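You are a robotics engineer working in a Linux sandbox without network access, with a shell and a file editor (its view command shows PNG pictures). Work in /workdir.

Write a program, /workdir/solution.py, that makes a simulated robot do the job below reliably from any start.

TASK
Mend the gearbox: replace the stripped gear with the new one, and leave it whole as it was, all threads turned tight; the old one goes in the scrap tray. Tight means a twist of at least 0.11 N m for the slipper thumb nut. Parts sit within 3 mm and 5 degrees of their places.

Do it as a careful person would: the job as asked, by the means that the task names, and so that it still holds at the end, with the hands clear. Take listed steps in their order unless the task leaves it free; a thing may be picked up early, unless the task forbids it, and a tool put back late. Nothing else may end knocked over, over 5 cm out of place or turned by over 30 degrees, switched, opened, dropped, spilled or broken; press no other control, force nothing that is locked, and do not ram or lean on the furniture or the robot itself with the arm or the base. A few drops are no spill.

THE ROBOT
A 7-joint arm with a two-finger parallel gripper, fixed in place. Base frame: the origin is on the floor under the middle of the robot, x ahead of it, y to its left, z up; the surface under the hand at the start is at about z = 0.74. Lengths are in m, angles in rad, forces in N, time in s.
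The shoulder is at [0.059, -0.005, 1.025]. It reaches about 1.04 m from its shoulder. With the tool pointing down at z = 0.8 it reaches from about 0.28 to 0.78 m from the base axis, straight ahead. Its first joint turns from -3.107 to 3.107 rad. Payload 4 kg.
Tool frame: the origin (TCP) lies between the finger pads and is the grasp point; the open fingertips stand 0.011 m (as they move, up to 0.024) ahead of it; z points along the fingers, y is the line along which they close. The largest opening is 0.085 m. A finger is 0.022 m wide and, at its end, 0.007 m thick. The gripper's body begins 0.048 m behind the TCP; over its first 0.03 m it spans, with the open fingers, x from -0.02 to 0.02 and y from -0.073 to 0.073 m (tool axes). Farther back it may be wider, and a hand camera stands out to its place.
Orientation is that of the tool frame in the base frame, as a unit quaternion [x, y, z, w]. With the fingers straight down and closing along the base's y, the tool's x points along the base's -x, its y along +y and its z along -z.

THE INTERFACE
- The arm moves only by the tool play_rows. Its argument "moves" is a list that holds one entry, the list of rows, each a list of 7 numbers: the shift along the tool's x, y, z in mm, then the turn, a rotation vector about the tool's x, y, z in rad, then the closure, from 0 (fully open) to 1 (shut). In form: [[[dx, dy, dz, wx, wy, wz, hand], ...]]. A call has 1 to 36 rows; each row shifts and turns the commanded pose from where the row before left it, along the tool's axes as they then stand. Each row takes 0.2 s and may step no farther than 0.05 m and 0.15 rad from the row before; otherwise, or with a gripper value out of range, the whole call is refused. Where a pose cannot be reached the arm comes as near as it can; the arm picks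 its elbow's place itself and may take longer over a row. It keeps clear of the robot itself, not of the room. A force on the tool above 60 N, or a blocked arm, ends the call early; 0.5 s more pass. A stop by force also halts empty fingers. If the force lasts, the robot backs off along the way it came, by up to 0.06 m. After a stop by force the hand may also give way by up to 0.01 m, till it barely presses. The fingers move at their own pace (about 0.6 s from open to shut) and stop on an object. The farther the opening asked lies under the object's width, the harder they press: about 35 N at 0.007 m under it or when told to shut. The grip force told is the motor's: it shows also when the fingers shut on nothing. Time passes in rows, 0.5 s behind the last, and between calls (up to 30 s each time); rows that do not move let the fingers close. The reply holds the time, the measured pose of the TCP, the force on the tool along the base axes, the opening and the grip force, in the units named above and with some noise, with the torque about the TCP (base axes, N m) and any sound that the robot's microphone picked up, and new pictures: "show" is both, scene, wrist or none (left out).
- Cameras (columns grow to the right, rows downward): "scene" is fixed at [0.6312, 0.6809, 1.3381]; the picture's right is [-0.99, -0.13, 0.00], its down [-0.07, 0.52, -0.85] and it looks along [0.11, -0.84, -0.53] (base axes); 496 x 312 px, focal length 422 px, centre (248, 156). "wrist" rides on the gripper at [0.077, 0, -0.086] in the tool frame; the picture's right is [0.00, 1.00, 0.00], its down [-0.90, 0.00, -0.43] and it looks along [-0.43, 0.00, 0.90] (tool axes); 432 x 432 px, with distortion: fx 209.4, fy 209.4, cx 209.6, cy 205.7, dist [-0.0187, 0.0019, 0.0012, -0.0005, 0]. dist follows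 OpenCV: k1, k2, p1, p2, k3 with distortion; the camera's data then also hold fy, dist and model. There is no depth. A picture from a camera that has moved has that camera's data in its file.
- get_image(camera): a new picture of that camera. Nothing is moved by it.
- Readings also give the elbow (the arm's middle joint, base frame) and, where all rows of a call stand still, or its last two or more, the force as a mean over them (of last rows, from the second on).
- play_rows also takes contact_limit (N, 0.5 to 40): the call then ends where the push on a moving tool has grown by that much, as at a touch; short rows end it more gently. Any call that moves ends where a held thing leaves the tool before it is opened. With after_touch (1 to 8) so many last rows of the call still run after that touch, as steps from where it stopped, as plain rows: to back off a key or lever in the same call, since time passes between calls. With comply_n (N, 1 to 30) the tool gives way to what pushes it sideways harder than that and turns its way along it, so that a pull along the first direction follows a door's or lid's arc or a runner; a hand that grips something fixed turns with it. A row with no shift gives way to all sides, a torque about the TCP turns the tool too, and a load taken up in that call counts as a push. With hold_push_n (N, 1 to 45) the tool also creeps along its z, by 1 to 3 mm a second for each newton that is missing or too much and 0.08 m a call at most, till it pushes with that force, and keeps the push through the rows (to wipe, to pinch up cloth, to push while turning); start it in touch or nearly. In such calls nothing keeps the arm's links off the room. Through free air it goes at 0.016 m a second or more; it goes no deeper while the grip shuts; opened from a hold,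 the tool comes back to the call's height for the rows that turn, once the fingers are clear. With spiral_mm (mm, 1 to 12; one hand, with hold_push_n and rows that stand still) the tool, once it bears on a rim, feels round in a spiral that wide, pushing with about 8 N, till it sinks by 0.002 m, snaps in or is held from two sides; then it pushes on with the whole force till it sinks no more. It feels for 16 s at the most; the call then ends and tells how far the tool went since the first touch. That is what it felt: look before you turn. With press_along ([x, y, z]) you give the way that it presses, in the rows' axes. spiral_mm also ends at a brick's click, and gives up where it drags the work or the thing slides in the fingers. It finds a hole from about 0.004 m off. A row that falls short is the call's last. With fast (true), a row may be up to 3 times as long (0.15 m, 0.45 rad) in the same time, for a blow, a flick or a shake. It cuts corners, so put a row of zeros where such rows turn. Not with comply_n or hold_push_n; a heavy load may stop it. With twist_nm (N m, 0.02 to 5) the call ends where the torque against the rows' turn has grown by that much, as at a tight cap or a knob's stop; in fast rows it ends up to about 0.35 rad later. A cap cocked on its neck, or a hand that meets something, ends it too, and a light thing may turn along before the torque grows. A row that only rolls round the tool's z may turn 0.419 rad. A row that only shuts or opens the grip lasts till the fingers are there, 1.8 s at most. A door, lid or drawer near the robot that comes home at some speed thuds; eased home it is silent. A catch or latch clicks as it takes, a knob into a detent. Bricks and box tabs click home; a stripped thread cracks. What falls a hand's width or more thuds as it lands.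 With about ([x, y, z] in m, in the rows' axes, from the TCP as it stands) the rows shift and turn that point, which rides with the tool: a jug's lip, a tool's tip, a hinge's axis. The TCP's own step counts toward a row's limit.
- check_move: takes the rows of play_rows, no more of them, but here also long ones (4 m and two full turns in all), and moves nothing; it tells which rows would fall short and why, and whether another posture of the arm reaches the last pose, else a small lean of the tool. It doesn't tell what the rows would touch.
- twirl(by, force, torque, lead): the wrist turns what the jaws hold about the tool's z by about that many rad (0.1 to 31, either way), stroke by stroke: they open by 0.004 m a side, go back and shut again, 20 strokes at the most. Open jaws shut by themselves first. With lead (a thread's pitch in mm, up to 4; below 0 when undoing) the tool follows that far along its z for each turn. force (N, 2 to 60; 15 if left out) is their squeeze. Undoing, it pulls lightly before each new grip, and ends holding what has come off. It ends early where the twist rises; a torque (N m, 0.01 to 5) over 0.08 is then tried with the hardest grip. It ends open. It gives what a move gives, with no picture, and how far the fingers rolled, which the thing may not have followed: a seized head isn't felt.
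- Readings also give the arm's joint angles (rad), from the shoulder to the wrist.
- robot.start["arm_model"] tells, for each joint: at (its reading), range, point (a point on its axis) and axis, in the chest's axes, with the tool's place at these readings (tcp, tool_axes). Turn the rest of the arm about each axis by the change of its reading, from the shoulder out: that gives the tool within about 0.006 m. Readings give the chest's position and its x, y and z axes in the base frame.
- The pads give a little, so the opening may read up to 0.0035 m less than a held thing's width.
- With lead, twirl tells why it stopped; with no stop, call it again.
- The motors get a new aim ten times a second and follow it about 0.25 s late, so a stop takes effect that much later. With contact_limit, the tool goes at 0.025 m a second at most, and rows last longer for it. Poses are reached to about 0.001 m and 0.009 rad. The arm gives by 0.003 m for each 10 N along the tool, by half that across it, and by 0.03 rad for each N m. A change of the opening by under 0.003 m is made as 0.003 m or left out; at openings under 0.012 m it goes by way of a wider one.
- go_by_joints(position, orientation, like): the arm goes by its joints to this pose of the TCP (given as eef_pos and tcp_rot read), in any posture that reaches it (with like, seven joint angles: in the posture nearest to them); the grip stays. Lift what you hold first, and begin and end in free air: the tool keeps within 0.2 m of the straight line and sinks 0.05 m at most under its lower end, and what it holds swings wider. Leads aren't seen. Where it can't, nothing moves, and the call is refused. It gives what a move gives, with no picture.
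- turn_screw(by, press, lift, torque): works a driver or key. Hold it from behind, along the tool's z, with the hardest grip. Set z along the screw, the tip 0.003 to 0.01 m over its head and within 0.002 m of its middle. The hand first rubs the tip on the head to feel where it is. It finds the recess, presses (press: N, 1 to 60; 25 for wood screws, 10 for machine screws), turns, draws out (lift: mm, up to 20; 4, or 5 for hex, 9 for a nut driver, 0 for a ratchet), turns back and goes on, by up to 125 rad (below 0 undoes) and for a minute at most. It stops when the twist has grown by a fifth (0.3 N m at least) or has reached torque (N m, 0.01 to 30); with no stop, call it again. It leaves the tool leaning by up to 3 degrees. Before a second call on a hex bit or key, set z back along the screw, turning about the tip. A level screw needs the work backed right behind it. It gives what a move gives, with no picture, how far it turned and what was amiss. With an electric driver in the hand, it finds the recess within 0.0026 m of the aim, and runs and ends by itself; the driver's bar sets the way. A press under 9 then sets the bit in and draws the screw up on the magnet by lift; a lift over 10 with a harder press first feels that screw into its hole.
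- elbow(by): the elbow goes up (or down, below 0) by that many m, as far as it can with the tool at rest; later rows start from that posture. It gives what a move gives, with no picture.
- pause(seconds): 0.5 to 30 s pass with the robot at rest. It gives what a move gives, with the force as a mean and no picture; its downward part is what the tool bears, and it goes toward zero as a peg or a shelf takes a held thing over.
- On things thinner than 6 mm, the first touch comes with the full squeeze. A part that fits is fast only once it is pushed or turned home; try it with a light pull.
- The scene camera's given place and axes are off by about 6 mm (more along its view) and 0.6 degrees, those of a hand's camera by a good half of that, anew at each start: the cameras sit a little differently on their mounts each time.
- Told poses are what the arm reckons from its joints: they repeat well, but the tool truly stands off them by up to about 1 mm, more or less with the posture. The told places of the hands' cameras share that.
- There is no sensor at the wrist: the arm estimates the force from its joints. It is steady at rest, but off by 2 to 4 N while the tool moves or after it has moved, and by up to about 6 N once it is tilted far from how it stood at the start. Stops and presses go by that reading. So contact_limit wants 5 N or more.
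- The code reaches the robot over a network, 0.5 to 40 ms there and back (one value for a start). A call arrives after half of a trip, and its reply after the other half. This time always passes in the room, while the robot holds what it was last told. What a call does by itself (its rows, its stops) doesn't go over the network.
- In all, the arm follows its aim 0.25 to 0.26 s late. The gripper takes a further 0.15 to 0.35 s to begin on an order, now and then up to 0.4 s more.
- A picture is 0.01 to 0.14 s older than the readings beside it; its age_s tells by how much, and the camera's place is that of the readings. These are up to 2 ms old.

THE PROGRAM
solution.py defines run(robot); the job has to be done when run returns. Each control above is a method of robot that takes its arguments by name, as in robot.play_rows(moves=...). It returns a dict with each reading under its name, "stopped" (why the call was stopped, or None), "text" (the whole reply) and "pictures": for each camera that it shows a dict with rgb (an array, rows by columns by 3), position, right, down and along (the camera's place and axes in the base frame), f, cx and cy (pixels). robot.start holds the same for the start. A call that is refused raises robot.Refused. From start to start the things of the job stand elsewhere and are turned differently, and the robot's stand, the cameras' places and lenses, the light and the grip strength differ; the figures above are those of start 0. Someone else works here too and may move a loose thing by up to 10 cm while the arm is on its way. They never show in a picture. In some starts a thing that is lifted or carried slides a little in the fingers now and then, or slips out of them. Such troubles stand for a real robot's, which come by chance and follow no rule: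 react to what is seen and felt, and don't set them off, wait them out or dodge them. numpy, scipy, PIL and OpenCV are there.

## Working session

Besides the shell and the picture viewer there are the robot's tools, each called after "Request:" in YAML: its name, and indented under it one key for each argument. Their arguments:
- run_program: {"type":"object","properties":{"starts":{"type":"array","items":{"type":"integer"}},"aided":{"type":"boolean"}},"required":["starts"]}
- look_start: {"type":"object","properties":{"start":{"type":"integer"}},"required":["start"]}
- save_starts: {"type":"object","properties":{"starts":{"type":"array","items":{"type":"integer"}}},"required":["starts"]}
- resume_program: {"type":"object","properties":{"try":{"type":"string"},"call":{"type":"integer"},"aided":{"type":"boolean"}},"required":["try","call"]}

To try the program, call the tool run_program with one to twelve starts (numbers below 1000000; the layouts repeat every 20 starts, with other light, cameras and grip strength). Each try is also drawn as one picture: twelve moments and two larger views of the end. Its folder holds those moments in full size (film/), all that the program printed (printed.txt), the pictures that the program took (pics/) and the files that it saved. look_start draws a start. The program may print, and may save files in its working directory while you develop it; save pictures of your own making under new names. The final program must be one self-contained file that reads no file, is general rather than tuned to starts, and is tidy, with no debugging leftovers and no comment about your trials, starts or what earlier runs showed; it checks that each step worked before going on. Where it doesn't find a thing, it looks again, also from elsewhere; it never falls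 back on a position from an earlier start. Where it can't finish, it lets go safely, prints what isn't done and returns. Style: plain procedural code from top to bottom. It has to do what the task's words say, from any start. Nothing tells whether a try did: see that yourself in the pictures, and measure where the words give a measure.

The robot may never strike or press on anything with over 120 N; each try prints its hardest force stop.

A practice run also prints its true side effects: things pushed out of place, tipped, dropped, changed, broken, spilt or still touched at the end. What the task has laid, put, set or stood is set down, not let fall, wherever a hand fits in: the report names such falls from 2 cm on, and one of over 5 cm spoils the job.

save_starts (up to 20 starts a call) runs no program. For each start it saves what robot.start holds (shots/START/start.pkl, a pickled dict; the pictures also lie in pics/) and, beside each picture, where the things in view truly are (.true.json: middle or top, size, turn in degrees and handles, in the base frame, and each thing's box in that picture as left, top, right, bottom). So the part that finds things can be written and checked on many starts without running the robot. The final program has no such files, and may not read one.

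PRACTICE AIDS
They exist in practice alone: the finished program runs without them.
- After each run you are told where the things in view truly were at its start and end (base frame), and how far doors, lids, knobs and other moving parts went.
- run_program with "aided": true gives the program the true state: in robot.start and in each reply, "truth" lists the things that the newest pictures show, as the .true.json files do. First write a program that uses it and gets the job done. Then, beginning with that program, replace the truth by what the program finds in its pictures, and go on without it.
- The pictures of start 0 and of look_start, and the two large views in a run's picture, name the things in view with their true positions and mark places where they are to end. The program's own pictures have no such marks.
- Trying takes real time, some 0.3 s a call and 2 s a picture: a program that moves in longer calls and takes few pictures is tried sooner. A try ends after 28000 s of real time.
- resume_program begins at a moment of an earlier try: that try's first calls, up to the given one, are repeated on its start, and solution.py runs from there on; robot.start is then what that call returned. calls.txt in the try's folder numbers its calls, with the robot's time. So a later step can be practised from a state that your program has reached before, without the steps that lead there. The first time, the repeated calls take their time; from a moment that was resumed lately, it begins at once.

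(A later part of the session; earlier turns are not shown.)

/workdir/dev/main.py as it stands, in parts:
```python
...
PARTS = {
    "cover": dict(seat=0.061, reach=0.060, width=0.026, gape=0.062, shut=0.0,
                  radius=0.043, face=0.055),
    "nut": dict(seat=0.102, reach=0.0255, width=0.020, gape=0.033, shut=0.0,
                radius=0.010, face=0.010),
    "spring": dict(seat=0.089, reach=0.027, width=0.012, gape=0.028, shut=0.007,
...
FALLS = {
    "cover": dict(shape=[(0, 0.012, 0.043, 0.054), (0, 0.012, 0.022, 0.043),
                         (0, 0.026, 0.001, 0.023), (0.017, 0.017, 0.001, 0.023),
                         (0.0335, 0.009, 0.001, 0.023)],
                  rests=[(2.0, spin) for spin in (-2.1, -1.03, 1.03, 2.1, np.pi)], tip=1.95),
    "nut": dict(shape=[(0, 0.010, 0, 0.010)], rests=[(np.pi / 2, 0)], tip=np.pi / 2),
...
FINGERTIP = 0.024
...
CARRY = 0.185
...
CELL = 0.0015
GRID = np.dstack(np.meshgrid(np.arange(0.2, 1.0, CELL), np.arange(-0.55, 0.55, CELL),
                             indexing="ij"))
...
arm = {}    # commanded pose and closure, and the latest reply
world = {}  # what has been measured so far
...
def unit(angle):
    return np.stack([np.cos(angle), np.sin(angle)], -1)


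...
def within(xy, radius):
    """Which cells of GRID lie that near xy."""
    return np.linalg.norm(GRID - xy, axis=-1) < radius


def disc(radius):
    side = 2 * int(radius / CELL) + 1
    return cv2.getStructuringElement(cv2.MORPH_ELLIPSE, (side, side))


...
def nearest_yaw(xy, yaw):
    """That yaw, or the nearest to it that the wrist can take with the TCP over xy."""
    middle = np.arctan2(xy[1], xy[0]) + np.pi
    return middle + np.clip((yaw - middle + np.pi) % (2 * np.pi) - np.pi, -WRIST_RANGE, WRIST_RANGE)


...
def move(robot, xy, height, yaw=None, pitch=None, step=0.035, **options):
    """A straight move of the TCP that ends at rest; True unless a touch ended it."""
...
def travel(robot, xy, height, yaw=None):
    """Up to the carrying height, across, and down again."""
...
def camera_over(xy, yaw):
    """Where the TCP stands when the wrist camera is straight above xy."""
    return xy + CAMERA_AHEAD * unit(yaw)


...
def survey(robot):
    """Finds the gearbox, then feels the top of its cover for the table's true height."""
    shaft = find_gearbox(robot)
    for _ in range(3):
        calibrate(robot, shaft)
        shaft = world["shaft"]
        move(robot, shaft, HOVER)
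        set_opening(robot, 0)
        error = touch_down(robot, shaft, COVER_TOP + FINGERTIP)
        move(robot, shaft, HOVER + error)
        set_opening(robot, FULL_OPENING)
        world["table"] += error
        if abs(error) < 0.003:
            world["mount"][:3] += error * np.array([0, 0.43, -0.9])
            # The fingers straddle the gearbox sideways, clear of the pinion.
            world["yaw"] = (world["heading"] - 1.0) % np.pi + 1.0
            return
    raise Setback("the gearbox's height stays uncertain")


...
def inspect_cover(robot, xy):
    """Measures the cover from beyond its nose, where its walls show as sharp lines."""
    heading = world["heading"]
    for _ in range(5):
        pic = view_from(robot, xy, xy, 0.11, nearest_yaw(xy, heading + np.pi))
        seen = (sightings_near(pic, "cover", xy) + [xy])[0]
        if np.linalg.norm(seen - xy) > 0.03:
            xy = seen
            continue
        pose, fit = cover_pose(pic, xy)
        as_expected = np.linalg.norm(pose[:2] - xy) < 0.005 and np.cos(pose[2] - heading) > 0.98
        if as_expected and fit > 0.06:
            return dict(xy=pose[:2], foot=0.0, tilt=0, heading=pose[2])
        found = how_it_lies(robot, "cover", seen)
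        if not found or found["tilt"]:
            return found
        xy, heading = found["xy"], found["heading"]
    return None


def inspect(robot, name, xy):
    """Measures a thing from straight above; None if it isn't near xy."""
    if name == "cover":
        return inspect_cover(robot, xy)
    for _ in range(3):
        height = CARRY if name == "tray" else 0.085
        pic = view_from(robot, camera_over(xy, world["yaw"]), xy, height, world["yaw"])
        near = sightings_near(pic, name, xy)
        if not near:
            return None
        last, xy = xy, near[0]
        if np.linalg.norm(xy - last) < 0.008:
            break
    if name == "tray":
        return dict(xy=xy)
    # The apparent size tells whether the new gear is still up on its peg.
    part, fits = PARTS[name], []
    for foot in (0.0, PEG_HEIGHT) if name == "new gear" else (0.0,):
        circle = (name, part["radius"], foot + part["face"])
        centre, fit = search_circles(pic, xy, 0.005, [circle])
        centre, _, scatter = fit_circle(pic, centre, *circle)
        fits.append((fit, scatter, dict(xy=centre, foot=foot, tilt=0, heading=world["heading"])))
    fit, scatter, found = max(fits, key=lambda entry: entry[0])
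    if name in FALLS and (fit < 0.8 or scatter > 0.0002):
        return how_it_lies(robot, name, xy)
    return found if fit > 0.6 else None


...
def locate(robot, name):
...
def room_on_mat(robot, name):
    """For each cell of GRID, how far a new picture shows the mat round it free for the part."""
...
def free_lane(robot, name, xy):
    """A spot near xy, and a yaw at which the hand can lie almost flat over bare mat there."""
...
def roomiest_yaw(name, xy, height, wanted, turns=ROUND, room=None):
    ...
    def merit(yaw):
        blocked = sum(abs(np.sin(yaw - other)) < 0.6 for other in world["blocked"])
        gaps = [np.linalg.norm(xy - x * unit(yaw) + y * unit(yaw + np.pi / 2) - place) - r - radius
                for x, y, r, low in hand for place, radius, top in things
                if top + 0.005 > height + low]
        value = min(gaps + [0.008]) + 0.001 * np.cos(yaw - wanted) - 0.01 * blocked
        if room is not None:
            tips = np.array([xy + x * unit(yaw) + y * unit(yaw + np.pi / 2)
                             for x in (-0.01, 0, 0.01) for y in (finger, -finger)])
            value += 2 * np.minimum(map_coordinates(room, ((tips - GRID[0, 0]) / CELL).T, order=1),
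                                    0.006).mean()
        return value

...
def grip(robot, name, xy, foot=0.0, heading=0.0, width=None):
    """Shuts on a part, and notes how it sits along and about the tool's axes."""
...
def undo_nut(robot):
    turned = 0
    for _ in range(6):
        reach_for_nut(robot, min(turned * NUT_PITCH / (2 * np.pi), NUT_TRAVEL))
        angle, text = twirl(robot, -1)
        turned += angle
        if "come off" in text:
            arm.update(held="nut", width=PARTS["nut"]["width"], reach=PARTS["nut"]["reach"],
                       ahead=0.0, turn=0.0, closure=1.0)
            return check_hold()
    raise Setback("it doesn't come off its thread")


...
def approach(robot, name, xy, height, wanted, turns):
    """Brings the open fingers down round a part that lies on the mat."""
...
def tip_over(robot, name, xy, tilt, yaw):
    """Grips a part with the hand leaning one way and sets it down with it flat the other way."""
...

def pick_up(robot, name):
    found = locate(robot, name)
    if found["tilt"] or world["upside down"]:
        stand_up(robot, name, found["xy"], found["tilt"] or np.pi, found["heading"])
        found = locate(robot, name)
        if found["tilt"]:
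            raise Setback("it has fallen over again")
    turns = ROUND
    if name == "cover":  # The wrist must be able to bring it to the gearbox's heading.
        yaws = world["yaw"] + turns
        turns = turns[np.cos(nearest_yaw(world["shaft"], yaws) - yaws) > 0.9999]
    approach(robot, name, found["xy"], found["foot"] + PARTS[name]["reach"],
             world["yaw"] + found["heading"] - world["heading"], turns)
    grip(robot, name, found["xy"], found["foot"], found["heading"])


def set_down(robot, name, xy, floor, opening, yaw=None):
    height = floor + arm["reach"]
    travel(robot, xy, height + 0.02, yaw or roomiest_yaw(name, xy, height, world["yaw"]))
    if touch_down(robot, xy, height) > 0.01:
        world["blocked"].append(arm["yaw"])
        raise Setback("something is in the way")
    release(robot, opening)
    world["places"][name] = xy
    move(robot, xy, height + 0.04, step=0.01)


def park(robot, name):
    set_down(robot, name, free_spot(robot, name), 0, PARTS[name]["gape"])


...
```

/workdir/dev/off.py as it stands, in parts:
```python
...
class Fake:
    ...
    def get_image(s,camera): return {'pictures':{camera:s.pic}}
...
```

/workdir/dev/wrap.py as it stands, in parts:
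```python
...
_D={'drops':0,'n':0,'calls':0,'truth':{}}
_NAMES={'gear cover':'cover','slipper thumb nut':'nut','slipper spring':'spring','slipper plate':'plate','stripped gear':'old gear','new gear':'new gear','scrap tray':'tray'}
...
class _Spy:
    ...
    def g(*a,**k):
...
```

```bash
cd /workdir; cat dev/wrap.py; echo ------; cat dev/x7.py; echo ------; cat dev/x6.py; echo -----; cat dev/mkexp.py; echo ----; cat dev/sh.sh; ls; ls runs 2>/dev/null | tail -5
```

```text
# ======== development wrapper ========
import copy as _copy, sys as _sys, pickle as _pk, inspect as _ins, traceback as _tb
np.set_printoptions(suppress=True, precision=2, linewidth=200)
_KEYS=('time_s','eef_pos','tcp_rot','contact_force','ft_torque','opening','grasp_force','joint angles','elbow','chest','joints allow','mean force')
_DROP={}
_D={'drops':0,'n':0,'calls':0,'truth':{}}
_NAMES={'gear cover':'cover','slipper thumb nut':'nut','slipper spring':'spring','slipper plate':'plate','stripped gear':'old gear','new gear':'new gear','scrap tray':'tray'}
def _stack():
    return [f.function for f in _ins.stack(0)[2:] if f.function in globals() and f.function not in ('run','_run','play','note','look','handle')][::-1]
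def _log(*a): print(*a,file=_D['f'])
class _Spy:
    def __init__(s,r): s.r=r; s.start=r.start; s.Refused=r.Refused
    def __getattr__(s,k):
        def call(**kw):
            st=_stack(); drop=False
            if k=='play_rows' and len(kw)==1 and arm['held'] in _DROP and st[-1]=='move' and _D['drops']<_DROP.get('max',4) and 'stand_up' not in st:
                rows=kw['moves'][0]; w=[np.hypot(x[0],x[1])>1 for x in rows]
                if _D['rng'].random()<_DROP[arm['held']]*(sum(w)+_DROP.get('vertical',.15)*len(rows)):
                    j=int(_D['rng'].integers(max(len(rows)-3,1))); rows=[list(x) for x in rows[:j+4]]
                    for x in rows[j:]: x[6]=1-(arm['reply']['opening']+.012)/.085
                    kw=dict(moves=[rows+[[0]*6+[rows[-1][6]]]*3]); drop=True; _D['drops']+=1
            r=getattr(s.r,k)(**kw); _D['calls']+=1
            if drop:
                r['stopped']='the held thing left the tool'; t=s.r.get_image(camera='scene')['truth']; _D['calls']+=1
                t=[(np.round((np.array(x['centre'])-np.r_[world['shaft'],.74])*1e3).tolist(),x['tilt']) for x in t if 'centre' in x and _NAMES.get(x['name'])==arm['held']]
                print('DROP',_D['calls'],arm['held'],st[0],np.round((np.array(r['eef_pos'])-np.r_[world['shaft'],.74])*1e3),t); _log('   DROP',t)
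            if k=='get_image':
                cam=kw['camera']; tag='-'.join(st[-2:])+'_'+str(_D.get('part','')).replace(' ','')
                _pk.dump({'pic':r['pictures'][cam],'camera':cam,'truth':r.get('truth'),'reply':{k:v for k,v in arm['reply'].items() if k!='pictures'},'world':_copy.deepcopy(world),'held':arm['held']},open('%03d_%s.pkl'%(_D['n'],tag),'wb'))
                ch=[]
                for t in r.get('truth') or []:
                    if 'centre' in t and t['name'] in _NAMES:
                        v=(t['centre'],t['yaw'],t['tilt']); n=_NAMES[t['name']]
                        if _D['truth'].get(n)!=v: ch.append('%s %s %s %s'%(n,*v))
                        _D['truth'][n]=v
                _log('#%d pic %03d %s %s'%(_D['calls'],_D['n'],cam,tag),ch or ''); _D['n']+=1
            else:
                extra=[l[:110] for l in r['text'].split('\n') if not l.startswith(_KEYS)]
                extra=['touch' if 'as much as was asked' in l else l for l in extra]
                o={a:b for a,b in kw.items() if a not in('moves','position','orientation','like')}
                if extra or o or k!='play_rows' or st[-1]=='set_opening':
                    _log('#%d'%_D['calls'],k,'>'.join(st),o or '','t',r['time_s'],'p',r['eef_pos'],'F',r['contact_force'],'Tz',r['ft_torque'][2],'o',r['opening'],'g',r['grasp_force'],extra or '')
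            return r
        return call
def _trace(name):
    f=globals()[name]
    def g(*a,**k):
        if name=='handle': _D['part']=a[1]; _log('==',a[1],a[2].__name__)
        try: out=f(*a,**k)
        except Setback as e:
            if not hasattr(e,'seen'): e.seen=1; _log('   !! #%d'%_D['calls'],name,e,arm['reply']['eef_pos'],arm['reply']['opening'],arm['reply']['grasp_force'],arm['reply']['stopped'],[l for l in arm['reply']['text'].split('\n') if 'heard' in l])
            raise
        if name=='survey': _log('   survey',{k:np.round(np.array(world[k])*1000,2) for k in('table','mount','shaft')},np.degrees(world['heading']))
        elif name=='grip': _log('   ahead %.2f turn %.1f'%(arm['ahead']*1e3,np.degrees(arm['turn'])))
        elif name in('inspect','resting_pose','how_it_lies'):
            if name!='how_it_lies': _log('   ',name,a[1],out and {k:np.round(np.array(v)*(57.3 if k in('heading','tilt') else 1000),1).tolist() for k,v in out.items()})
        elif name=='free_lane': _log('   lane',out)
        elif out is not None: _log('   ',name,np.round(np.array(out)*1000,1) if not isinstance(out,(bool,np.bool_)) else out)
        return out
    g.__name__=name; globals()[name]=g
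for _n in ('how_it_lies','resting_pose','free_lane','lower','stand_up','tip_over','handle','survey','grip','inspect','touch_down','on_gearbox','free_spot','roomiest_yaw','check_hold','put_on','pick_up','take_off','scrap','park'): _trace(_n)
_run=run
def run(robot):
    _D['rng']=np.random.default_rng(int(sum(p['rgb'].sum() for p in list(robot.start['pictures'].values())[:1]))+_DROP.get('seed',0))
    _D['f']=open('log.txt','w',buffering=1)
    try: _run(_Spy(robot))
    except Exception: _log(_tb.format_exc()); print(_tb.format_exc()[-700:])
------
_DROP.update({'cover':.008,'nut':.025,'spring':.02,'plate':.02,'old gear':.0,'new gear':.0,'max':2,'seed':3,'vertical':.3})
_handle=handle
def handle(robot,name,step):
    if name=='nut' and step.__name__=='put_on' and _D['rng'].random()<.35:
        world.update({"blocked": [], "upside down": False}); _D['part']='nut'
        try:
            f=locate(robot,name); stand_up(robot,name,f['xy'],np.pi,f['heading']); print('FLIPPED')
        except Setback as e: print('flip failed',e)
    _handle(robot,name,step)
------
def truth(robot,name):
    for cam in ('wrist','scene'):
        t=[t for t in robot.get_image(camera=cam)['truth'] if 'centre' in t and _NAMES.get(t['name'])==name]
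        if t: return t[0]
_handle=handle
def handle(robot,name,step):
    if step.__name__!='park': raise SystemError
    world.update({'blocked':[],'upside down':False}); _D['part']=name
    rng=_D['rng']
    try:
        y0=world['yaw']
        if name=='cover': world['yaw']=rng.uniform(.6,3.6)
        on_gearbox(robot,name); world['yaw']=y0; take_off(robot,name)
        xy=free_spot(robot,'cover'); xy=xy*np.clip(np.linalg.norm(xy)-.03,.4,.56)/np.linalg.norm(xy); yaw=np.arctan2(xy[1],xy[0])+np.pi/2+rng.uniform(-.2,.3)
        travel(robot,xy,0.15,yaw)
        move(robot,xy,0.15,pitch={'cover':rng.uniform(.7,1.4),'spring':rng.uniform(1.2,1.5),'nut':rng.uniform(1.3,1.5),'plate':1.7}[name])
        move(robot,xy,{'cover':rng.uniform(.08,.12),'plate':rng.uniform(.12,.14)}.get(name,rng.uniform(.08,.09)))
        release(robot,0.06); move(robot,xy,0.15)
    except Setback as e: print(name,'early',e)
    travel(robot,tcp_place(),.15,world['yaw'])
    t=truth(robot,name); a=t and t['tilt']
    if name=='nut' and a==180: world['upside down']=True
    for k in range(3):
        try:
            if arm['held']: park(robot,name)
            pick_up(robot,name); t=truth(robot,name); print(name,a,'->',t and t['tilt'],end='; '); park(robot,name); break
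        except Setback as e: print(name,a,e)
def _run(robot,_r=_run):
    try: _r(robot)
    except SystemError: pass
-----
"""usage: mkexp.py TRY PICNUM expfile : builds solution.py that resumes with the world of that picture"""
import sys,glob,pickle,numpy as np
np.set_printoptions(precision=8)
d,n,exp=sys.argv[1:4]
D=pickle.load(open(glob.glob('/workdir/runs/%s/%03d_*.pkl'%(d,int(n)))[0],'rb'))
w=repr(D['world']).replace('array(','np.array(').replace('dtype=float32','dtype=np.float32')
s=open('/workdir/dev/main.py').read()+open('/workdir/dev/wrap.py').read()
s+='''
def truth(robot,name):
    r=robot.get_image(camera='wrist')
    return [(t['centre'],t['yaw'],t['tilt']) for t in r['truth'] if 'centre' in t and _NAMES.get(t['name'])==name]
def _run(robot):
    world.update(%s)
    R=Rotation.from_quat(robot.start['tcp_rot']).as_matrix()
    arm.update(reply=robot.start,closure=float(np.clip(1-robot.start['opening']/FULL_OPENING,0,1)),held=None,position=None,yaw=np.arctan2(-R[1,0],-R[0,0])%%(2*np.pi),shoulder=np.array([.06,0,1.025]),length=.735,hand=.3095)
    exp(robot)
'''%w
open('/workdir/solution.py','w').write(s+open(exp).read())
----
# usage: sh.sh rundir part [max]
awk -v p="$2" '/ pic /{on=($0 ~ "_"p"( |$)")} on' runs/$1/log.txt | grep -v "^    lower 0.0\|^    lower -\|roomiest\|view_from_[a-z]* $\|candidates_[a-z]* $\|reach_down>set_opening\|regain_pose\|free_spot\|^    inspect.*'fit'" | sed "s/pick_up>//; s/play_rows//; s/ F \[[^]]*\] Tz [-0-9.]*//; s/{'contact_limit': .}//; s/ t [0-9.]* p//; s/'foot': 0.0, //; s/stand_up>//; s/set_opening//; s/lower>move//" | cut -c1-${4:-150} | sed -n "${3:-1,60}p"
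dev
m1.png
m2.png
pics
runs
shots
solution.py
start0
029_start174
029_start176
029_start177
029_start178
w18
```

```bash
cd /workdir; cp dev/main.py solution.py; python -m pyflakes solution.py 2>&1 | head
```

```text
python3.13: No module named pyflakes
```

Request:
run_program:
  starts: [200,201,202,203,204,205,206,207,208,209]

```text
start 200: the program ran to its end; ended at 857 s after 307 calls; force stops 0; side effects: none; picture: runs/030_start200/film.png
truly, at the start (base frame, m): new gear middle [0.725, 0.155, 0.761], turned -90.0 degrees; slipper plate middle [0.74, 0.0, 0.823], turned -90.0 degrees; slipper thumb nut middle [0.74, 0.0, 0.847], turned -90.0 degrees; gear cover middle [0.74, -0.008, 0.828], turned -90.0 degrees; stripped gear middle [0.74, 0.0, 0.815], turned -90.0 degrees; scrap tray top [0.73, -0.185, 0.744], turned -90.0 degrees
truly, at the end (base frame, m): new gear middle [0.74, 0.0, 0.815], turned -90.0 degrees; slipper plate middle [0.74, 0.0, 0.823], turned -90.0 degrees; slipper thumb nut middle [0.74, 0.0, 0.847], turned 99.0 degrees; gear cover middle [0.74, -0.008, 0.828], turned -89.0 degrees; stripped gear middle [0.732, -0.186, 0.747], turned -90.0 degrees; scrap tray top [0.73, -0.185, 0.744], turned -90.0 degrees; scrap tray middle [0.73, -0.185, 0.754], turned -90.0 degrees
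The gearbox is mended.

start 201: the program ran to its end; ended at 867 s after 307 calls; force stops 0; side effects: none; picture: runs/030_start201/film.png
truly, at the start (base frame, m): new gear middle [0.625, 0.055, 0.761], turned -90.0 degrees; slipper plate middle [0.64, -0.1, 0.823], turned -90.0 degrees; slipper thumb nut middle [0.64, -0.1, 0.847], turned -90.0 degrees; gear cover middle [0.64, -0.108, 0.828], turned -90.0 degrees; stripped gear middle [0.64, -0.1, 0.815], turned -90.0 degrees; scrap tray top [0.63, -0.285, 0.744], turned -90.0 degrees
truly, at the end (base frame, m): new gear middle [0.64, -0.1, 0.815], turned -91.0 degrees; slipper plate middle [0.64, -0.1, 0.823], turned -90.0 degrees; slipper spring middle [0.641, -0.099, 0.835], turned -90.0 degrees; slipper thumb nut middle [0.64, -0.1, 0.847], turned 95.0 degrees; gear cover middle [0.64, -0.108, 0.828], turned -90.0 degrees; stripped gear middle [0.632, -0.286, 0.747], turned -90.0 degrees; scrap tray top [0.63, -0.285, 0.744], turned -90.0 degrees; scrap tray middle [0.63, -0.285, 0.754], turned -90.0 degrees
The gearbox is mended.

start 202: the program ran to its end; ended at 824 s after 287 calls; force stops 0; side effects: none; picture: runs/030_start202/film.png
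truly, at the start (base frame, m): new gear middle [0.575, 0.055, 0.761], turned -90.0 degrees; slipper plate middle [0.59, -0.1, 0.823], turned -90.0 degrees; slipper thumb nut middle [0.59, -0.1, 0.847], turned -90.0 degrees; gear cover middle [0.59, -0.108, 0.828], turned -90.0 degrees; stripped gear middle [0.59, -0.1, 0.815], turned -90.0 degrees; scrap tray top [0.58, -0.285, 0.744], turned -90.0 degrees; scrap tray middle [0.58, -0.285, 0.754], turned -90.0 degrees
truly, at the end (base frame, m): new gear middle [0.59, -0.1, 0.815], turned -90.0 degrees; slipper plate middle [0.59, -0.1, 0.823], turned -97.0 degrees; slipper spring middle [0.59, -0.101, 0.835], turned -90.0 degrees; slipper thumb nut middle [0.59, -0.1, 0.847], turned 99.0 degrees; gear cover middle [0.59, -0.108, 0.828], turned -90.0 degrees; stripped gear middle [0.58, -0.286, 0.747], turned -90.0 degrees; scrap tray top [0.58, -0.285, 0.744], turned -90.0 degrees; scrap tray middle [0.58, -0.285, 0.754], turned -90.0 degrees; leaflet middle [0.837, -0.196, 0.873], turned -97.0 degrees
The gearbox is mended.

start 203: the program ran to its end; ended at 831 s after 290 calls; force stops 0; side effects: none; picture: runs/030_start203/film.png
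truly, at the start (base frame, m): new gear middle [0.725, 0.105, 0.761], turned -90.0 degrees; slipper plate middle [0.74, -0.05, 0.823], turned -90.0 degrees; slipper thumb nut middle [0.74, -0.05, 0.847], turned -90.0 degrees; gear cover middle [0.74, -0.058, 0.828], turned -90.0 degrees; stripped gear middle [0.74, -0.05, 0.815], turned -90.0 degrees; scrap tray top [0.73, -0.235, 0.744], turned -90.0 degrees
truly, at the end (base frame, m): new gear middle [0.74, -0.05, 0.815], turned -90.0 degrees; slipper plate middle [0.74, -0.05, 0.823], turned -90.0 degrees; slipper thumb nut middle [0.74, -0.05, 0.847], turned 96.0 degrees; gear cover middle [0.74, -0.058, 0.828], turned -89.0 degrees; stripped gear middle [0.73, -0.236, 0.747], turned -90.0 degrees; scrap tray top [0.73, -0.235, 0.744], turned -90.0 degrees; scrap tray middle [0.73, -0.235, 0.754], turned -90.0 degrees
The gearbox is mended.

start 204: the program ran to its end; ended at 861 s after 307 calls; force stops 0; side effects: none; picture: runs/030_start204/film.png
truly, at the start (base frame, m): new gear middle [0.725, 0.155, 0.761], turned -90.0 degrees; slipper plate middle [0.74, 0.0, 0.823], turned -90.0 degrees; slipper thumb nut middle [0.74, 0.0, 0.847], turned -90.0 degrees; gear cover middle [0.74, -0.008, 0.828], turned -90.0 degrees; stripped gear middle [0.74, 0.0, 0.815], turned -90.0 degrees; scrap tray top [0.73, -0.185, 0.744], turned -90.0 degrees
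truly, at the end (base frame, m): new gear middle [0.74, 0.0, 0.815], turned -90.0 degrees; slipper plate middle [0.74, 0.0, 0.823], turned -90.0 degrees; slipper thumb nut middle [0.74, 0.0, 0.847], turned 98.0 degrees; gear cover middle [0.74, -0.008, 0.828], turned -90.0 degrees; stripped gear middle [0.731, -0.185, 0.747], turned -90.0 degrees; scrap tray top [0.73, -0.185, 0.744], turned -90.0 degrees; scrap tray middle [0.73, -0.185, 0.754], turned -90.0 degrees
The gearbox is mended.

start 205: the program ran to its end; ended at 919 s after 350 calls; force stops 0; side effects: none; picture: runs/030_start205/film.png
truly, at the start (base frame, m): new gear middle [0.625, 0.105, 0.761], turned -90.0 degrees; slipper plate middle [0.64, -0.05, 0.823], turned -90.0 degrees; slipper thumb nut middle [0.64, -0.05, 0.847], turned -90.0 degrees; gear cover middle [0.64, -0.058, 0.828], turned -90.0 degrees; stripped gear middle [0.64, -0.05, 0.815], turned -90.0 degrees; scrap tray top [0.63, -0.235, 0.744], turned -90.0 degrees; scrap tray middle [0.63, -0.235, 0.754], turned -90.0 degrees
truly, at the end (base frame, m): new gear middle [0.64, -0.05, 0.815], turned 132.0 degrees; slipper plate middle [0.64, -0.05, 0.823], turned -90.0 degrees; slipper spring middle [0.64, -0.05, 0.835], turned -91.0 degrees; slipper thumb nut middle [0.64, -0.05, 0.847], turned 97.0 degrees; gear cover middle [0.64, -0.058, 0.828], turned -91.0 degrees; stripped gear middle [0.63, -0.236, 0.747], turned -90.0 degrees; scrap tray top [0.63, -0.235, 0.744], turned -90.0 degrees; scrap tray middle [0.63, -0.235, 0.754], turned -90.0 degrees
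new gear: it isn't in the fingers
nut: it isn't in the fingers
The gearbox is mended.

start 206: the program ran to its end; ended at 862 s after 306 calls; force stops 0; side effects: none; picture: runs/030_start206/film.png
truly, at the start (base frame, m): new gear middle [0.575, 0.205, 0.761], turned -90.0 degrees; slipper plate middle [0.59, 0.05, 0.823], turned -90.0 degrees; slipper thumb nut middle [0.59, 0.05, 0.847], turned -90.0 degrees; gear cover middle [0.59, 0.042, 0.828], turned -90.0 degrees; stripped gear middle [0.59, 0.05, 0.815], turned -90.0 degrees; scrap tray top [0.58, -0.135, 0.744], turned -90.0 degrees
truly, at the end (base frame, m): new gear middle [0.59, 0.05, 0.815], turned -75.0 degrees; slipper plate middle [0.59, 0.05, 0.823], turned -90.0 degrees; slipper spring middle [0.59, 0.05, 0.835], turned -91.0 degrees; slipper thumb nut middle [0.59, 0.05, 0.847], turned 27.0 degrees; gear cover middle [0.59, 0.042, 0.828], turned -91.0 degrees; stripped gear middle [0.581, -0.136, 0.747], turned -90.0 degrees; scrap tray top [0.58, -0.135, 0.744], turned -90.0 degrees; scrap tray middle [0.58, -0.135, 0.754], turned -90.0 degrees
plate: it isn't in the fingers
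The gearbox is mended.

start 207: the program ran to its end; ended at 896 s after 331 calls; force stops 0; side effects: none; picture: runs/030_start207/film.png
truly, at the start (base frame, m): new gear middle [0.675, 0.155, 0.761], turned -90.0 degrees; slipper plate middle [0.69, 0.0, 0.823], turned -90.0 degrees; slipper thumb nut middle [0.69, 0.0, 0.847], turned -90.0 degrees; gear cover middle [0.69, -0.008, 0.828], turned -90.0 degrees; stripped gear middle [0.69, 0.0, 0.815], turned -90.0 degrees; scrap tray top [0.68, -0.185, 0.744], turned -90.0 degrees; scrap tray middle [0.68, -0.185, 0.754], turned -90.0 degrees
truly, at the end (base frame, m): new gear middle [0.69, 0.0, 0.815], turned -89.0 degrees; slipper plate middle [0.69, -0.001, 0.823], turned -90.0 degrees; slipper spring middle [0.69, -0.001, 0.835], turned -91.0 degrees; slipper thumb nut middle [0.69, 0.0, 0.847], turned 80.0 degrees; gear cover middle [0.69, -0.008, 0.828], turned -90.0 degrees; stripped gear middle [0.679, -0.185, 0.747], turned -90.0 degrees; scrap tray top [0.68, -0.185, 0.744], turned -90.0 degrees; scrap tray middle [0.68, -0.185, 0.754], turned -90.0 degrees; leaflet middle [0.866, 0.111, 0.873], turned -86.0 degrees
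spring: it isn't in the fingers
The gearbox is mended.

start 208: the program ran to its end; ended at 830 s after 283 calls; force stops 0; side effects: none; picture: runs/030_start208/film.png
truly, at the start (base frame, m): new gear middle [0.725, 0.205, 0.761], turned -90.0 degrees; slipper plate middle [0.74, 0.05, 0.823], turned -90.0 degrees; slipper thumb nut middle [0.74, 0.05, 0.847], turned -90.0 degrees; gear cover middle [0.74, 0.042, 0.828], turned -90.0 degrees; stripped gear middle [0.74, 0.05, 0.815], turned -90.0 degrees; scrap tray top [0.635, 0.083, 0.744], turned -84.0 degrees
truly, at the end (base frame, m): new gear middle [0.74, 0.05, 0.815], turned -90.0 degrees; slipper plate middle [0.74, 0.05, 0.823], turned -91.0 degrees; slipper thumb nut middle [0.74, 0.05, 0.847], turned 96.0 degrees; gear cover middle [0.74, 0.042, 0.828], turned -91.0 degrees; stripped gear middle [0.635, 0.083, 0.747], turned -90.0 degrees; scrap tray top [0.635, 0.083, 0.744], turned -84.0 degrees; scrap tray middle [0.635, 0.083, 0.754], turned -84.0 degrees
The gearbox is mended.

start 209: the program ran to its end; ended at 849 s after 303 calls; force stops 0; side effects: none; picture: runs/030_start209/film.png
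truly, at the start (base frame, m): new gear middle [0.725, 0.105, 0.761], turned -90.0 degrees; slipper plate middle [0.74, -0.05, 0.823], turned -90.0 degrees; slipper thumb nut middle [0.74, -0.05, 0.847], turned -90.0 degrees; gear cover middle [0.74, -0.058, 0.828], turned -90.0 degrees; stripped gear middle [0.74, -0.05, 0.815], turned -90.0 degrees; scrap tray top [0.73, -0.235, 0.744], turned -90.0 degrees
truly, at the end (base frame, m): new gear middle [0.74, -0.05, 0.815], turned -90.0 degrees; slipper plate middle [0.74, -0.05, 0.823], turned -90.0 degrees; slipper thumb nut middle [0.74, -0.05, 0.847], turned 97.0 degrees; gear cover middle [0.74, -0.058, 0.828], turned -91.0 degrees; stripped gear middle [0.73, -0.237, 0.747], turned -90.0 degrees; scrap tray top [0.73, -0.235, 0.744], turned -90.0 degrees; scrap tray middle [0.73, -0.235, 0.754], turned -90.0 degrees
The gearbox is mended.
```

View /workdir/runs/030_start205/film.png

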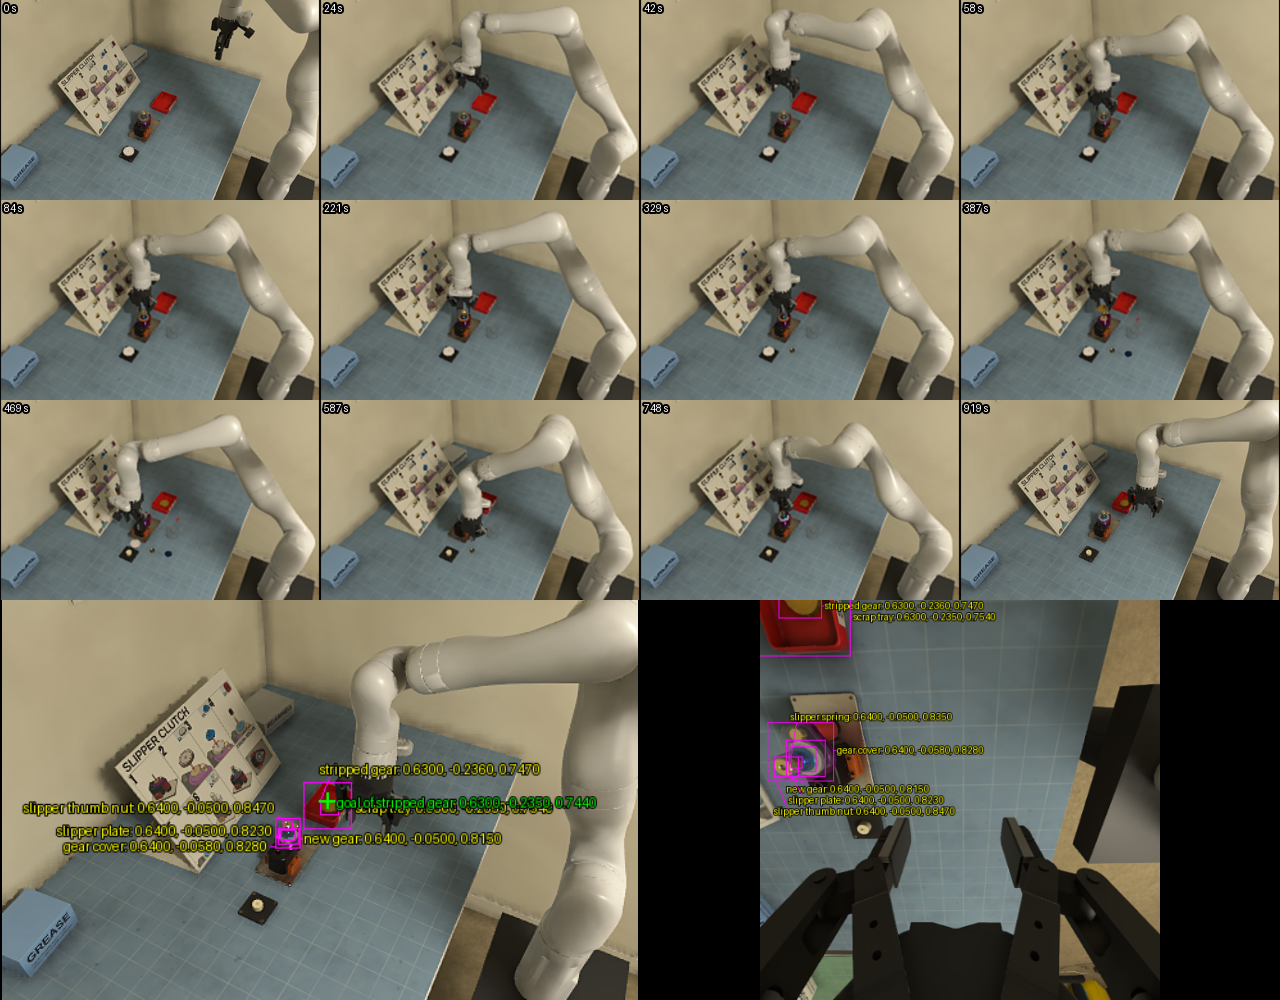

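```bash
cd /workdir; ls runs/030_start208 runs/030_start208/film; ls runs/030_start208/pics | tail -8; tail -25 runs/030_start208/calls.txt | cut -c1-200
```

```text
runs/030_start208:
calls.txt
film
film.png
pics
printed.txt
solution.py

runs/030_start208/film:
00_0s.png
01_20s.png
02_43s.png
03_61s.png
04_78s.png
05_157s.png
06_313s.png
07_368s.png
08_421s.png
09_494s.png
10_684s.png
11_830s.png
290_wrist.json
290_wrist.png
293_wrist.json
293_wrist.png
297_wrist.json
297_wrist.png
313_wrist.json
313_wrist.png
259 786.0 s play_rows
260 787.3 s play_rows
261 787.4 s get_image
262 788.5 s play_rows
263 790.6 s play_rows
264 792.2 s play_rows
265 792.2 s get_image
266 793.8 s play_rows
267 794.5 s play_rows
268 798.2 s play_rows
269 799.6 s play_rows
270 803.1 s play_rows
271 806.0 s play_rows
272 807.1 s play_rows
273 814.2 s play_rows
274 817.7 s play_rows
275 819.9 s play_rows
276 821.4 s play_rows
277 822.2 s go_by_joints
278 823.4 s play_rows
279 824.1 s play_rows
280 824.1 s get_image
281 825.7 s play_rows
282 828.5 s play_rows
283 829.6 s play_rows
```

```bash
cd /workdir; for d in runs/026_start*; do echo -n "$d: "; grep -o "'plate \[[^]]*\] [-0-9.]* [-0-9.]*'" $d/log.txt | sed "s/'plate \[[^]]*\] //; s/ [-0-9.]*'//" | tr '\n' ' '; echo -n " | spring: ";  grep -o "'spring \[[^]]*\] [-0-9.]* [-0-9.]*'" $d/log.txt | sed "s/'spring \[[^]]*\] //; s/ [-0-9.]*'//" | tr '\n' ' '; echo -n " | yaws: "; grep roomiest $d/log.txt | awk '{printf "%d ", $2*0.0573}'; echo; done; grep -n "DROP" runs/029_start165/printed.txt runs/029_start174/printed.txt runs/029_start168/printed.txt
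```

```text
runs/026_start120: -90.0 -91.0 -91.0 -90.0 -90.0 -128.0 -126.0  | spring: -90.0 -90.0 -90.0 -90.0 163.0  | yaws: 89 89 89 89 127 89 89 89 89 89 202 89 88 
runs/026_start121: -90.0 -90.0 -90.0 -89.0  | spring: -90.0 -90.0 -90.0 -90.0  | yaws: 90 90 90 90 90 90 90 90 90 90 
runs/026_start123: -90.0 -90.0 -90.0 -90.0  | spring: -90.0 -90.0 -90.0 -90.0  | yaws: 90 90 90 90 90 90 90 90 90 91 
runs/026_start124: -90.0 -90.0 -90.0 -92.0 -92.0  | spring: -90.0 -90.0 -90.0 -90.0  | yaws: 90 90 90 90 90 90 90 90 90 90 89 
runs/026_start125: -90.0 -90.0 -90.0 -90.0 -91.0  | spring: -90.0 -90.0 -90.0 -90.0  | yaws: 89 89 89 89 89 89 89 89 89 90 
runs/026_start127: -90.0 -90.0 -90.0 -90.0  | spring: -90.0 -90.0 -90.0 -90.0  | yaws: 89 89 89 89 89 89 89 89 89 89 90 
runs/026_start128: -90.0 -90.0 -90.0 -90.0  | spring: -90.0 -90.0 -90.0 -90.0  | yaws: 89 89 89 89 89 89 89 89 89 90 
runs/026_start129: -90.0 -90.0 -90.0 -90.0 -91.0  | spring: -90.0 -90.0 -90.0 -90.0 -91.0  | yaws: 89 89 89 89 89 89 89 89 89 90 
runs/026_start130: -90.0 -90.0 -90.0 -90.0  | spring: -90.0 -90.0 -90.0 -90.0  | yaws: 90 90 90 90 90 90 90 90 90 89 
runs/026_start131: -90.0 -90.0 -97.0 -96.0  | spring: -90.0 -90.0 -90.0 -90.0  | yaws: 90 90 90 82 90 90 90 90 90 90 
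runs/026_start133: -90.0 -90.0 -90.0 -90.0  | spring: -90.0 -90.0 -90.0 -90.0  | yaws: 89 89 89 89 89 89 89 89 89 90 
runs/026_start134: -90.0 -90.0 -90.0 -90.0  | spring: -90.0 -90.0 -90.0 -90.0  | yaws: 89 89 89 89 89 141 89 89 89 97 84 
runs/029_start165/printed.txt:1:DROP 83 nut park [-58.  51. 150.] [([-125.0, -13.0, 10.0], 90)]
runs/029_start174/printed.txt:2:DROP 257 nut put_on [ -0.   1. 150.] [([-107.0, -87.0, 10.0], 90)]
runs/029_start174/printed.txt:8:DROP 460 nut put_on [-38. -12. 150.] [([-92.0, -32.0, 5.0], 0)]
runs/029_start168/printed.txt:1:DROP 79 nut park [-73. -13. 150.] [([-50.0, -13.0, 16.0], 89)]
```

```bash
cd /workdir; cp dev/main.py dev/main_v3.py; python - <<'E'
p='dev/main.py'; s=open(p).read()
def rep(a,b):
    global s
    assert s.count(a)==1,(a,s.count(a)); s=s.replace(a,b)
rep('''def disc(radius):''','''def at_places(cells, xy):
    """Values of a map on GRID at the given places."""
    return map_coordinates(cells, ((xy - GRID[0, 0]) / CELL).T, order=1)


def disc(radius):''')
rep('''            value += 2 * np.minimum(map_coordinates(room, ((tips - GRID[0, 0]) / CELL).T, order=1),
                                    0.006).mean()
''','''            value += 2 * np.minimum(at_places(room, tips), 0.006).mean()
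''')
rep('''    heading = world["heading"]
    for _ in range(5):''','''    heading = world["headings"]["cover"]
    for _ in range(5):''')
rep('''    part, fits = PARTS[name], []
''','''    part, heading, fits = PARTS[name], world["headings"][name], []
''')
rep('''dict(xy=centre, foot=foot, tilt=0, heading=world["heading"])))''','''dict(xy=centre, foot=foot, tilt=0, heading=heading)))''')
rep('''            world["yaw"] = (world["heading"] - 1.0) % np.pi + 1.0
''','''            world["yaw"] = (world["heading"] - 1.0) % np.pi + 1.0
            world["headings"] = dict.fromkeys(PARTS, world["heading"])
''')
rep('''ahead=0.0, turn=0.0, closure=1.0)''','''ahead=0.0, turn=world["heading"] - arm["yaw"], closure=1.0)''')
rep('''    world["places"][name] = xy
    move(robot, xy, height + 0.04, step=0.01)''','''    world["places"][name], world["headings"][name] = xy, arm["yaw"] + arm["turn"]
    move(robot, xy, height + 0.04, step=0.01)''')
rep('''def pick_up(robot, name):
    found = locate(robot, name)
''','''def pull_clear(robot, name, xy, heading):
    """Takes a part that has rolled against something by its ends, and parks it in the open."""
    sides = unit(heading + np.array([np.pi / 2, -np.pi / 2]))
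    away = sides[np.argmax(at_places(room_on_mat(robot, name), xy + 0.04 * sides))]
    approach(robot, name, xy + 0.007 * away, FINGERTIP, heading + np.pi / 2, np.array([0, np.pi]))
    grip(robot, name, xy, 0.0, heading, FALLS[name]["shape"][0][3])
    world["blocked"].clear()
    park(robot, name)


def pick_up(robot, name):
    found = locate(robot, name)
    # Where the fingers can't get round a rolling part, the two ways to take it are tried in turn.
    if found["tilt"] == np.pi / 2 and len(world["blocked"]) % 2:
        pull_clear(robot, name, found["xy"], found["heading"])
        found = locate(robot, name)
''')
open(p,'w').write(s)
E
sed -i "s/'how_it_lies','resting_pose','free_lane'/'pull_clear','how_it_lies','resting_pose','free_lane'/" dev/wrap.py
cat > dev/x8.py <<'E'
def truth(robot,name):
    for cam in ('wrist','scene'):
        t=[t for t in robot.get_image(camera=cam)['truth'] if 'centre' in t and _NAMES.get(t['name'])==name]
        if t: return t[0]
_handle=handle
def lay_against(robot,name,kind):
    rng=_D['rng']; r=PARTS[name]['radius']; shaft=world['shaft']
    f=locate(robot,name)
    if not f['tilt']:
        spot,yaw=free_lane(robot,name,f['xy']); pick_up(robot,name); set_down(robot,name,spot,0,PARTS[name]['gape'],yaw)
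        tip=FALLS[name]['tip']; FALLS[name]['tip']=1.55
        try: tip_over(robot,name,spot,np.pi,yaw)
        finally: FALLS[name]['tip']=tip
        f=locate(robot,name)
    if not f['tilt']: print('not laid'); return False
    if kind=='cover':
        c=locate(robot,'cover'); n=c['heading']+np.pi+rng.uniform(-1.5,1.5); target=c['xy']+(0.0262+r+.001)*unit(n)
    else:
        c={'tray':world['places']['tray'],'base':shaft,'stand':shaft+(-.015,.155)}[kind]
        travel(robot,camera_over(c-(.055 if kind!='stand' else .03,0),np.pi/2),CARRY+.05,np.pi/2)
        room=room_on_mat(robot,name); g=np.dstack(np.gradient(cv2.GaussianBlur(room,(0,0),2)))
        ok=(abs(room-r-.001)<.0008)&within(c,{'tray':.085,'base':.075,'stand':.045}[kind])&(g[...,0]<-.5*CELL)&(np.linalg.norm(g,axis=-1)>.9*CELL)
        for o,p in world['places'].items():
            if o in PARTS and o!=name: ok&=~within(p,PARTS[o]['radius']+.04)
        idx=np.argwhere(ok)
        if not len(idx): print('no place',kind); return False
        i=tuple(idx[rng.integers(len(idx))]); target=GRID[i]; n=np.arctan2(g[i][1],g[i][0])
    xy,h=f['xy'],f['heading']
    y=max(nearest_yaw(xy,h+np.array([1,-1])*np.pi/2),key=lambda y:abs(np.sin(y-h)))
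    yy=n%(2*np.pi); s=1
    if abs(nearest_yaw(target,yy)-yy)>.01: yy=(n+np.pi)%(2*np.pi); s=-1
    approach(robot,name,xy+s*.007*unit(y),FINGERTIP,y,np.array([0.]))
    grip(robot,name,xy,0.,h,FALLS[name]['shape'][0][3])
    set_down(robot,name,target+.007*unit(n),0,PARTS[name]['gape'],yy)
    world['places'][name]=target+rng.normal(0,.01,2)
    t=truth(robot,name); print(name,kind,t and (np.round((np.array(t['centre'])-np.r_[shaft,.74])*1e3),t['tilt']),end=': ')
    return True
def handle(robot,name,step):
    if name=='plate': raise SystemError
    _handle(robot,name,step)
    if name=='cover': return
    for kind in _D['rng'].permutation(['cover','tray','base','stand'])[:2]:
        world.update({'blocked':[],'upside down':False})
        try:
            if not lay_against(robot,name,kind): continue
        except Setback as e: print(name,kind,'setup',e); 
        c0=_D['calls']; _handle(robot,name,step); t=truth(robot,name); print('->',t and t['tilt'],_D['calls']-c0,'calls')
def _run(robot,_r=_run):
    try: _r(robot)
    except SystemError: pass
E
cat dev/main.py dev/wrap.py dev/x8.py > solution.py; python -c "import ast;ast.parse(open('solution.py').read())"; awk 'length>100' dev/main.py
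```

```text
(no output)
```

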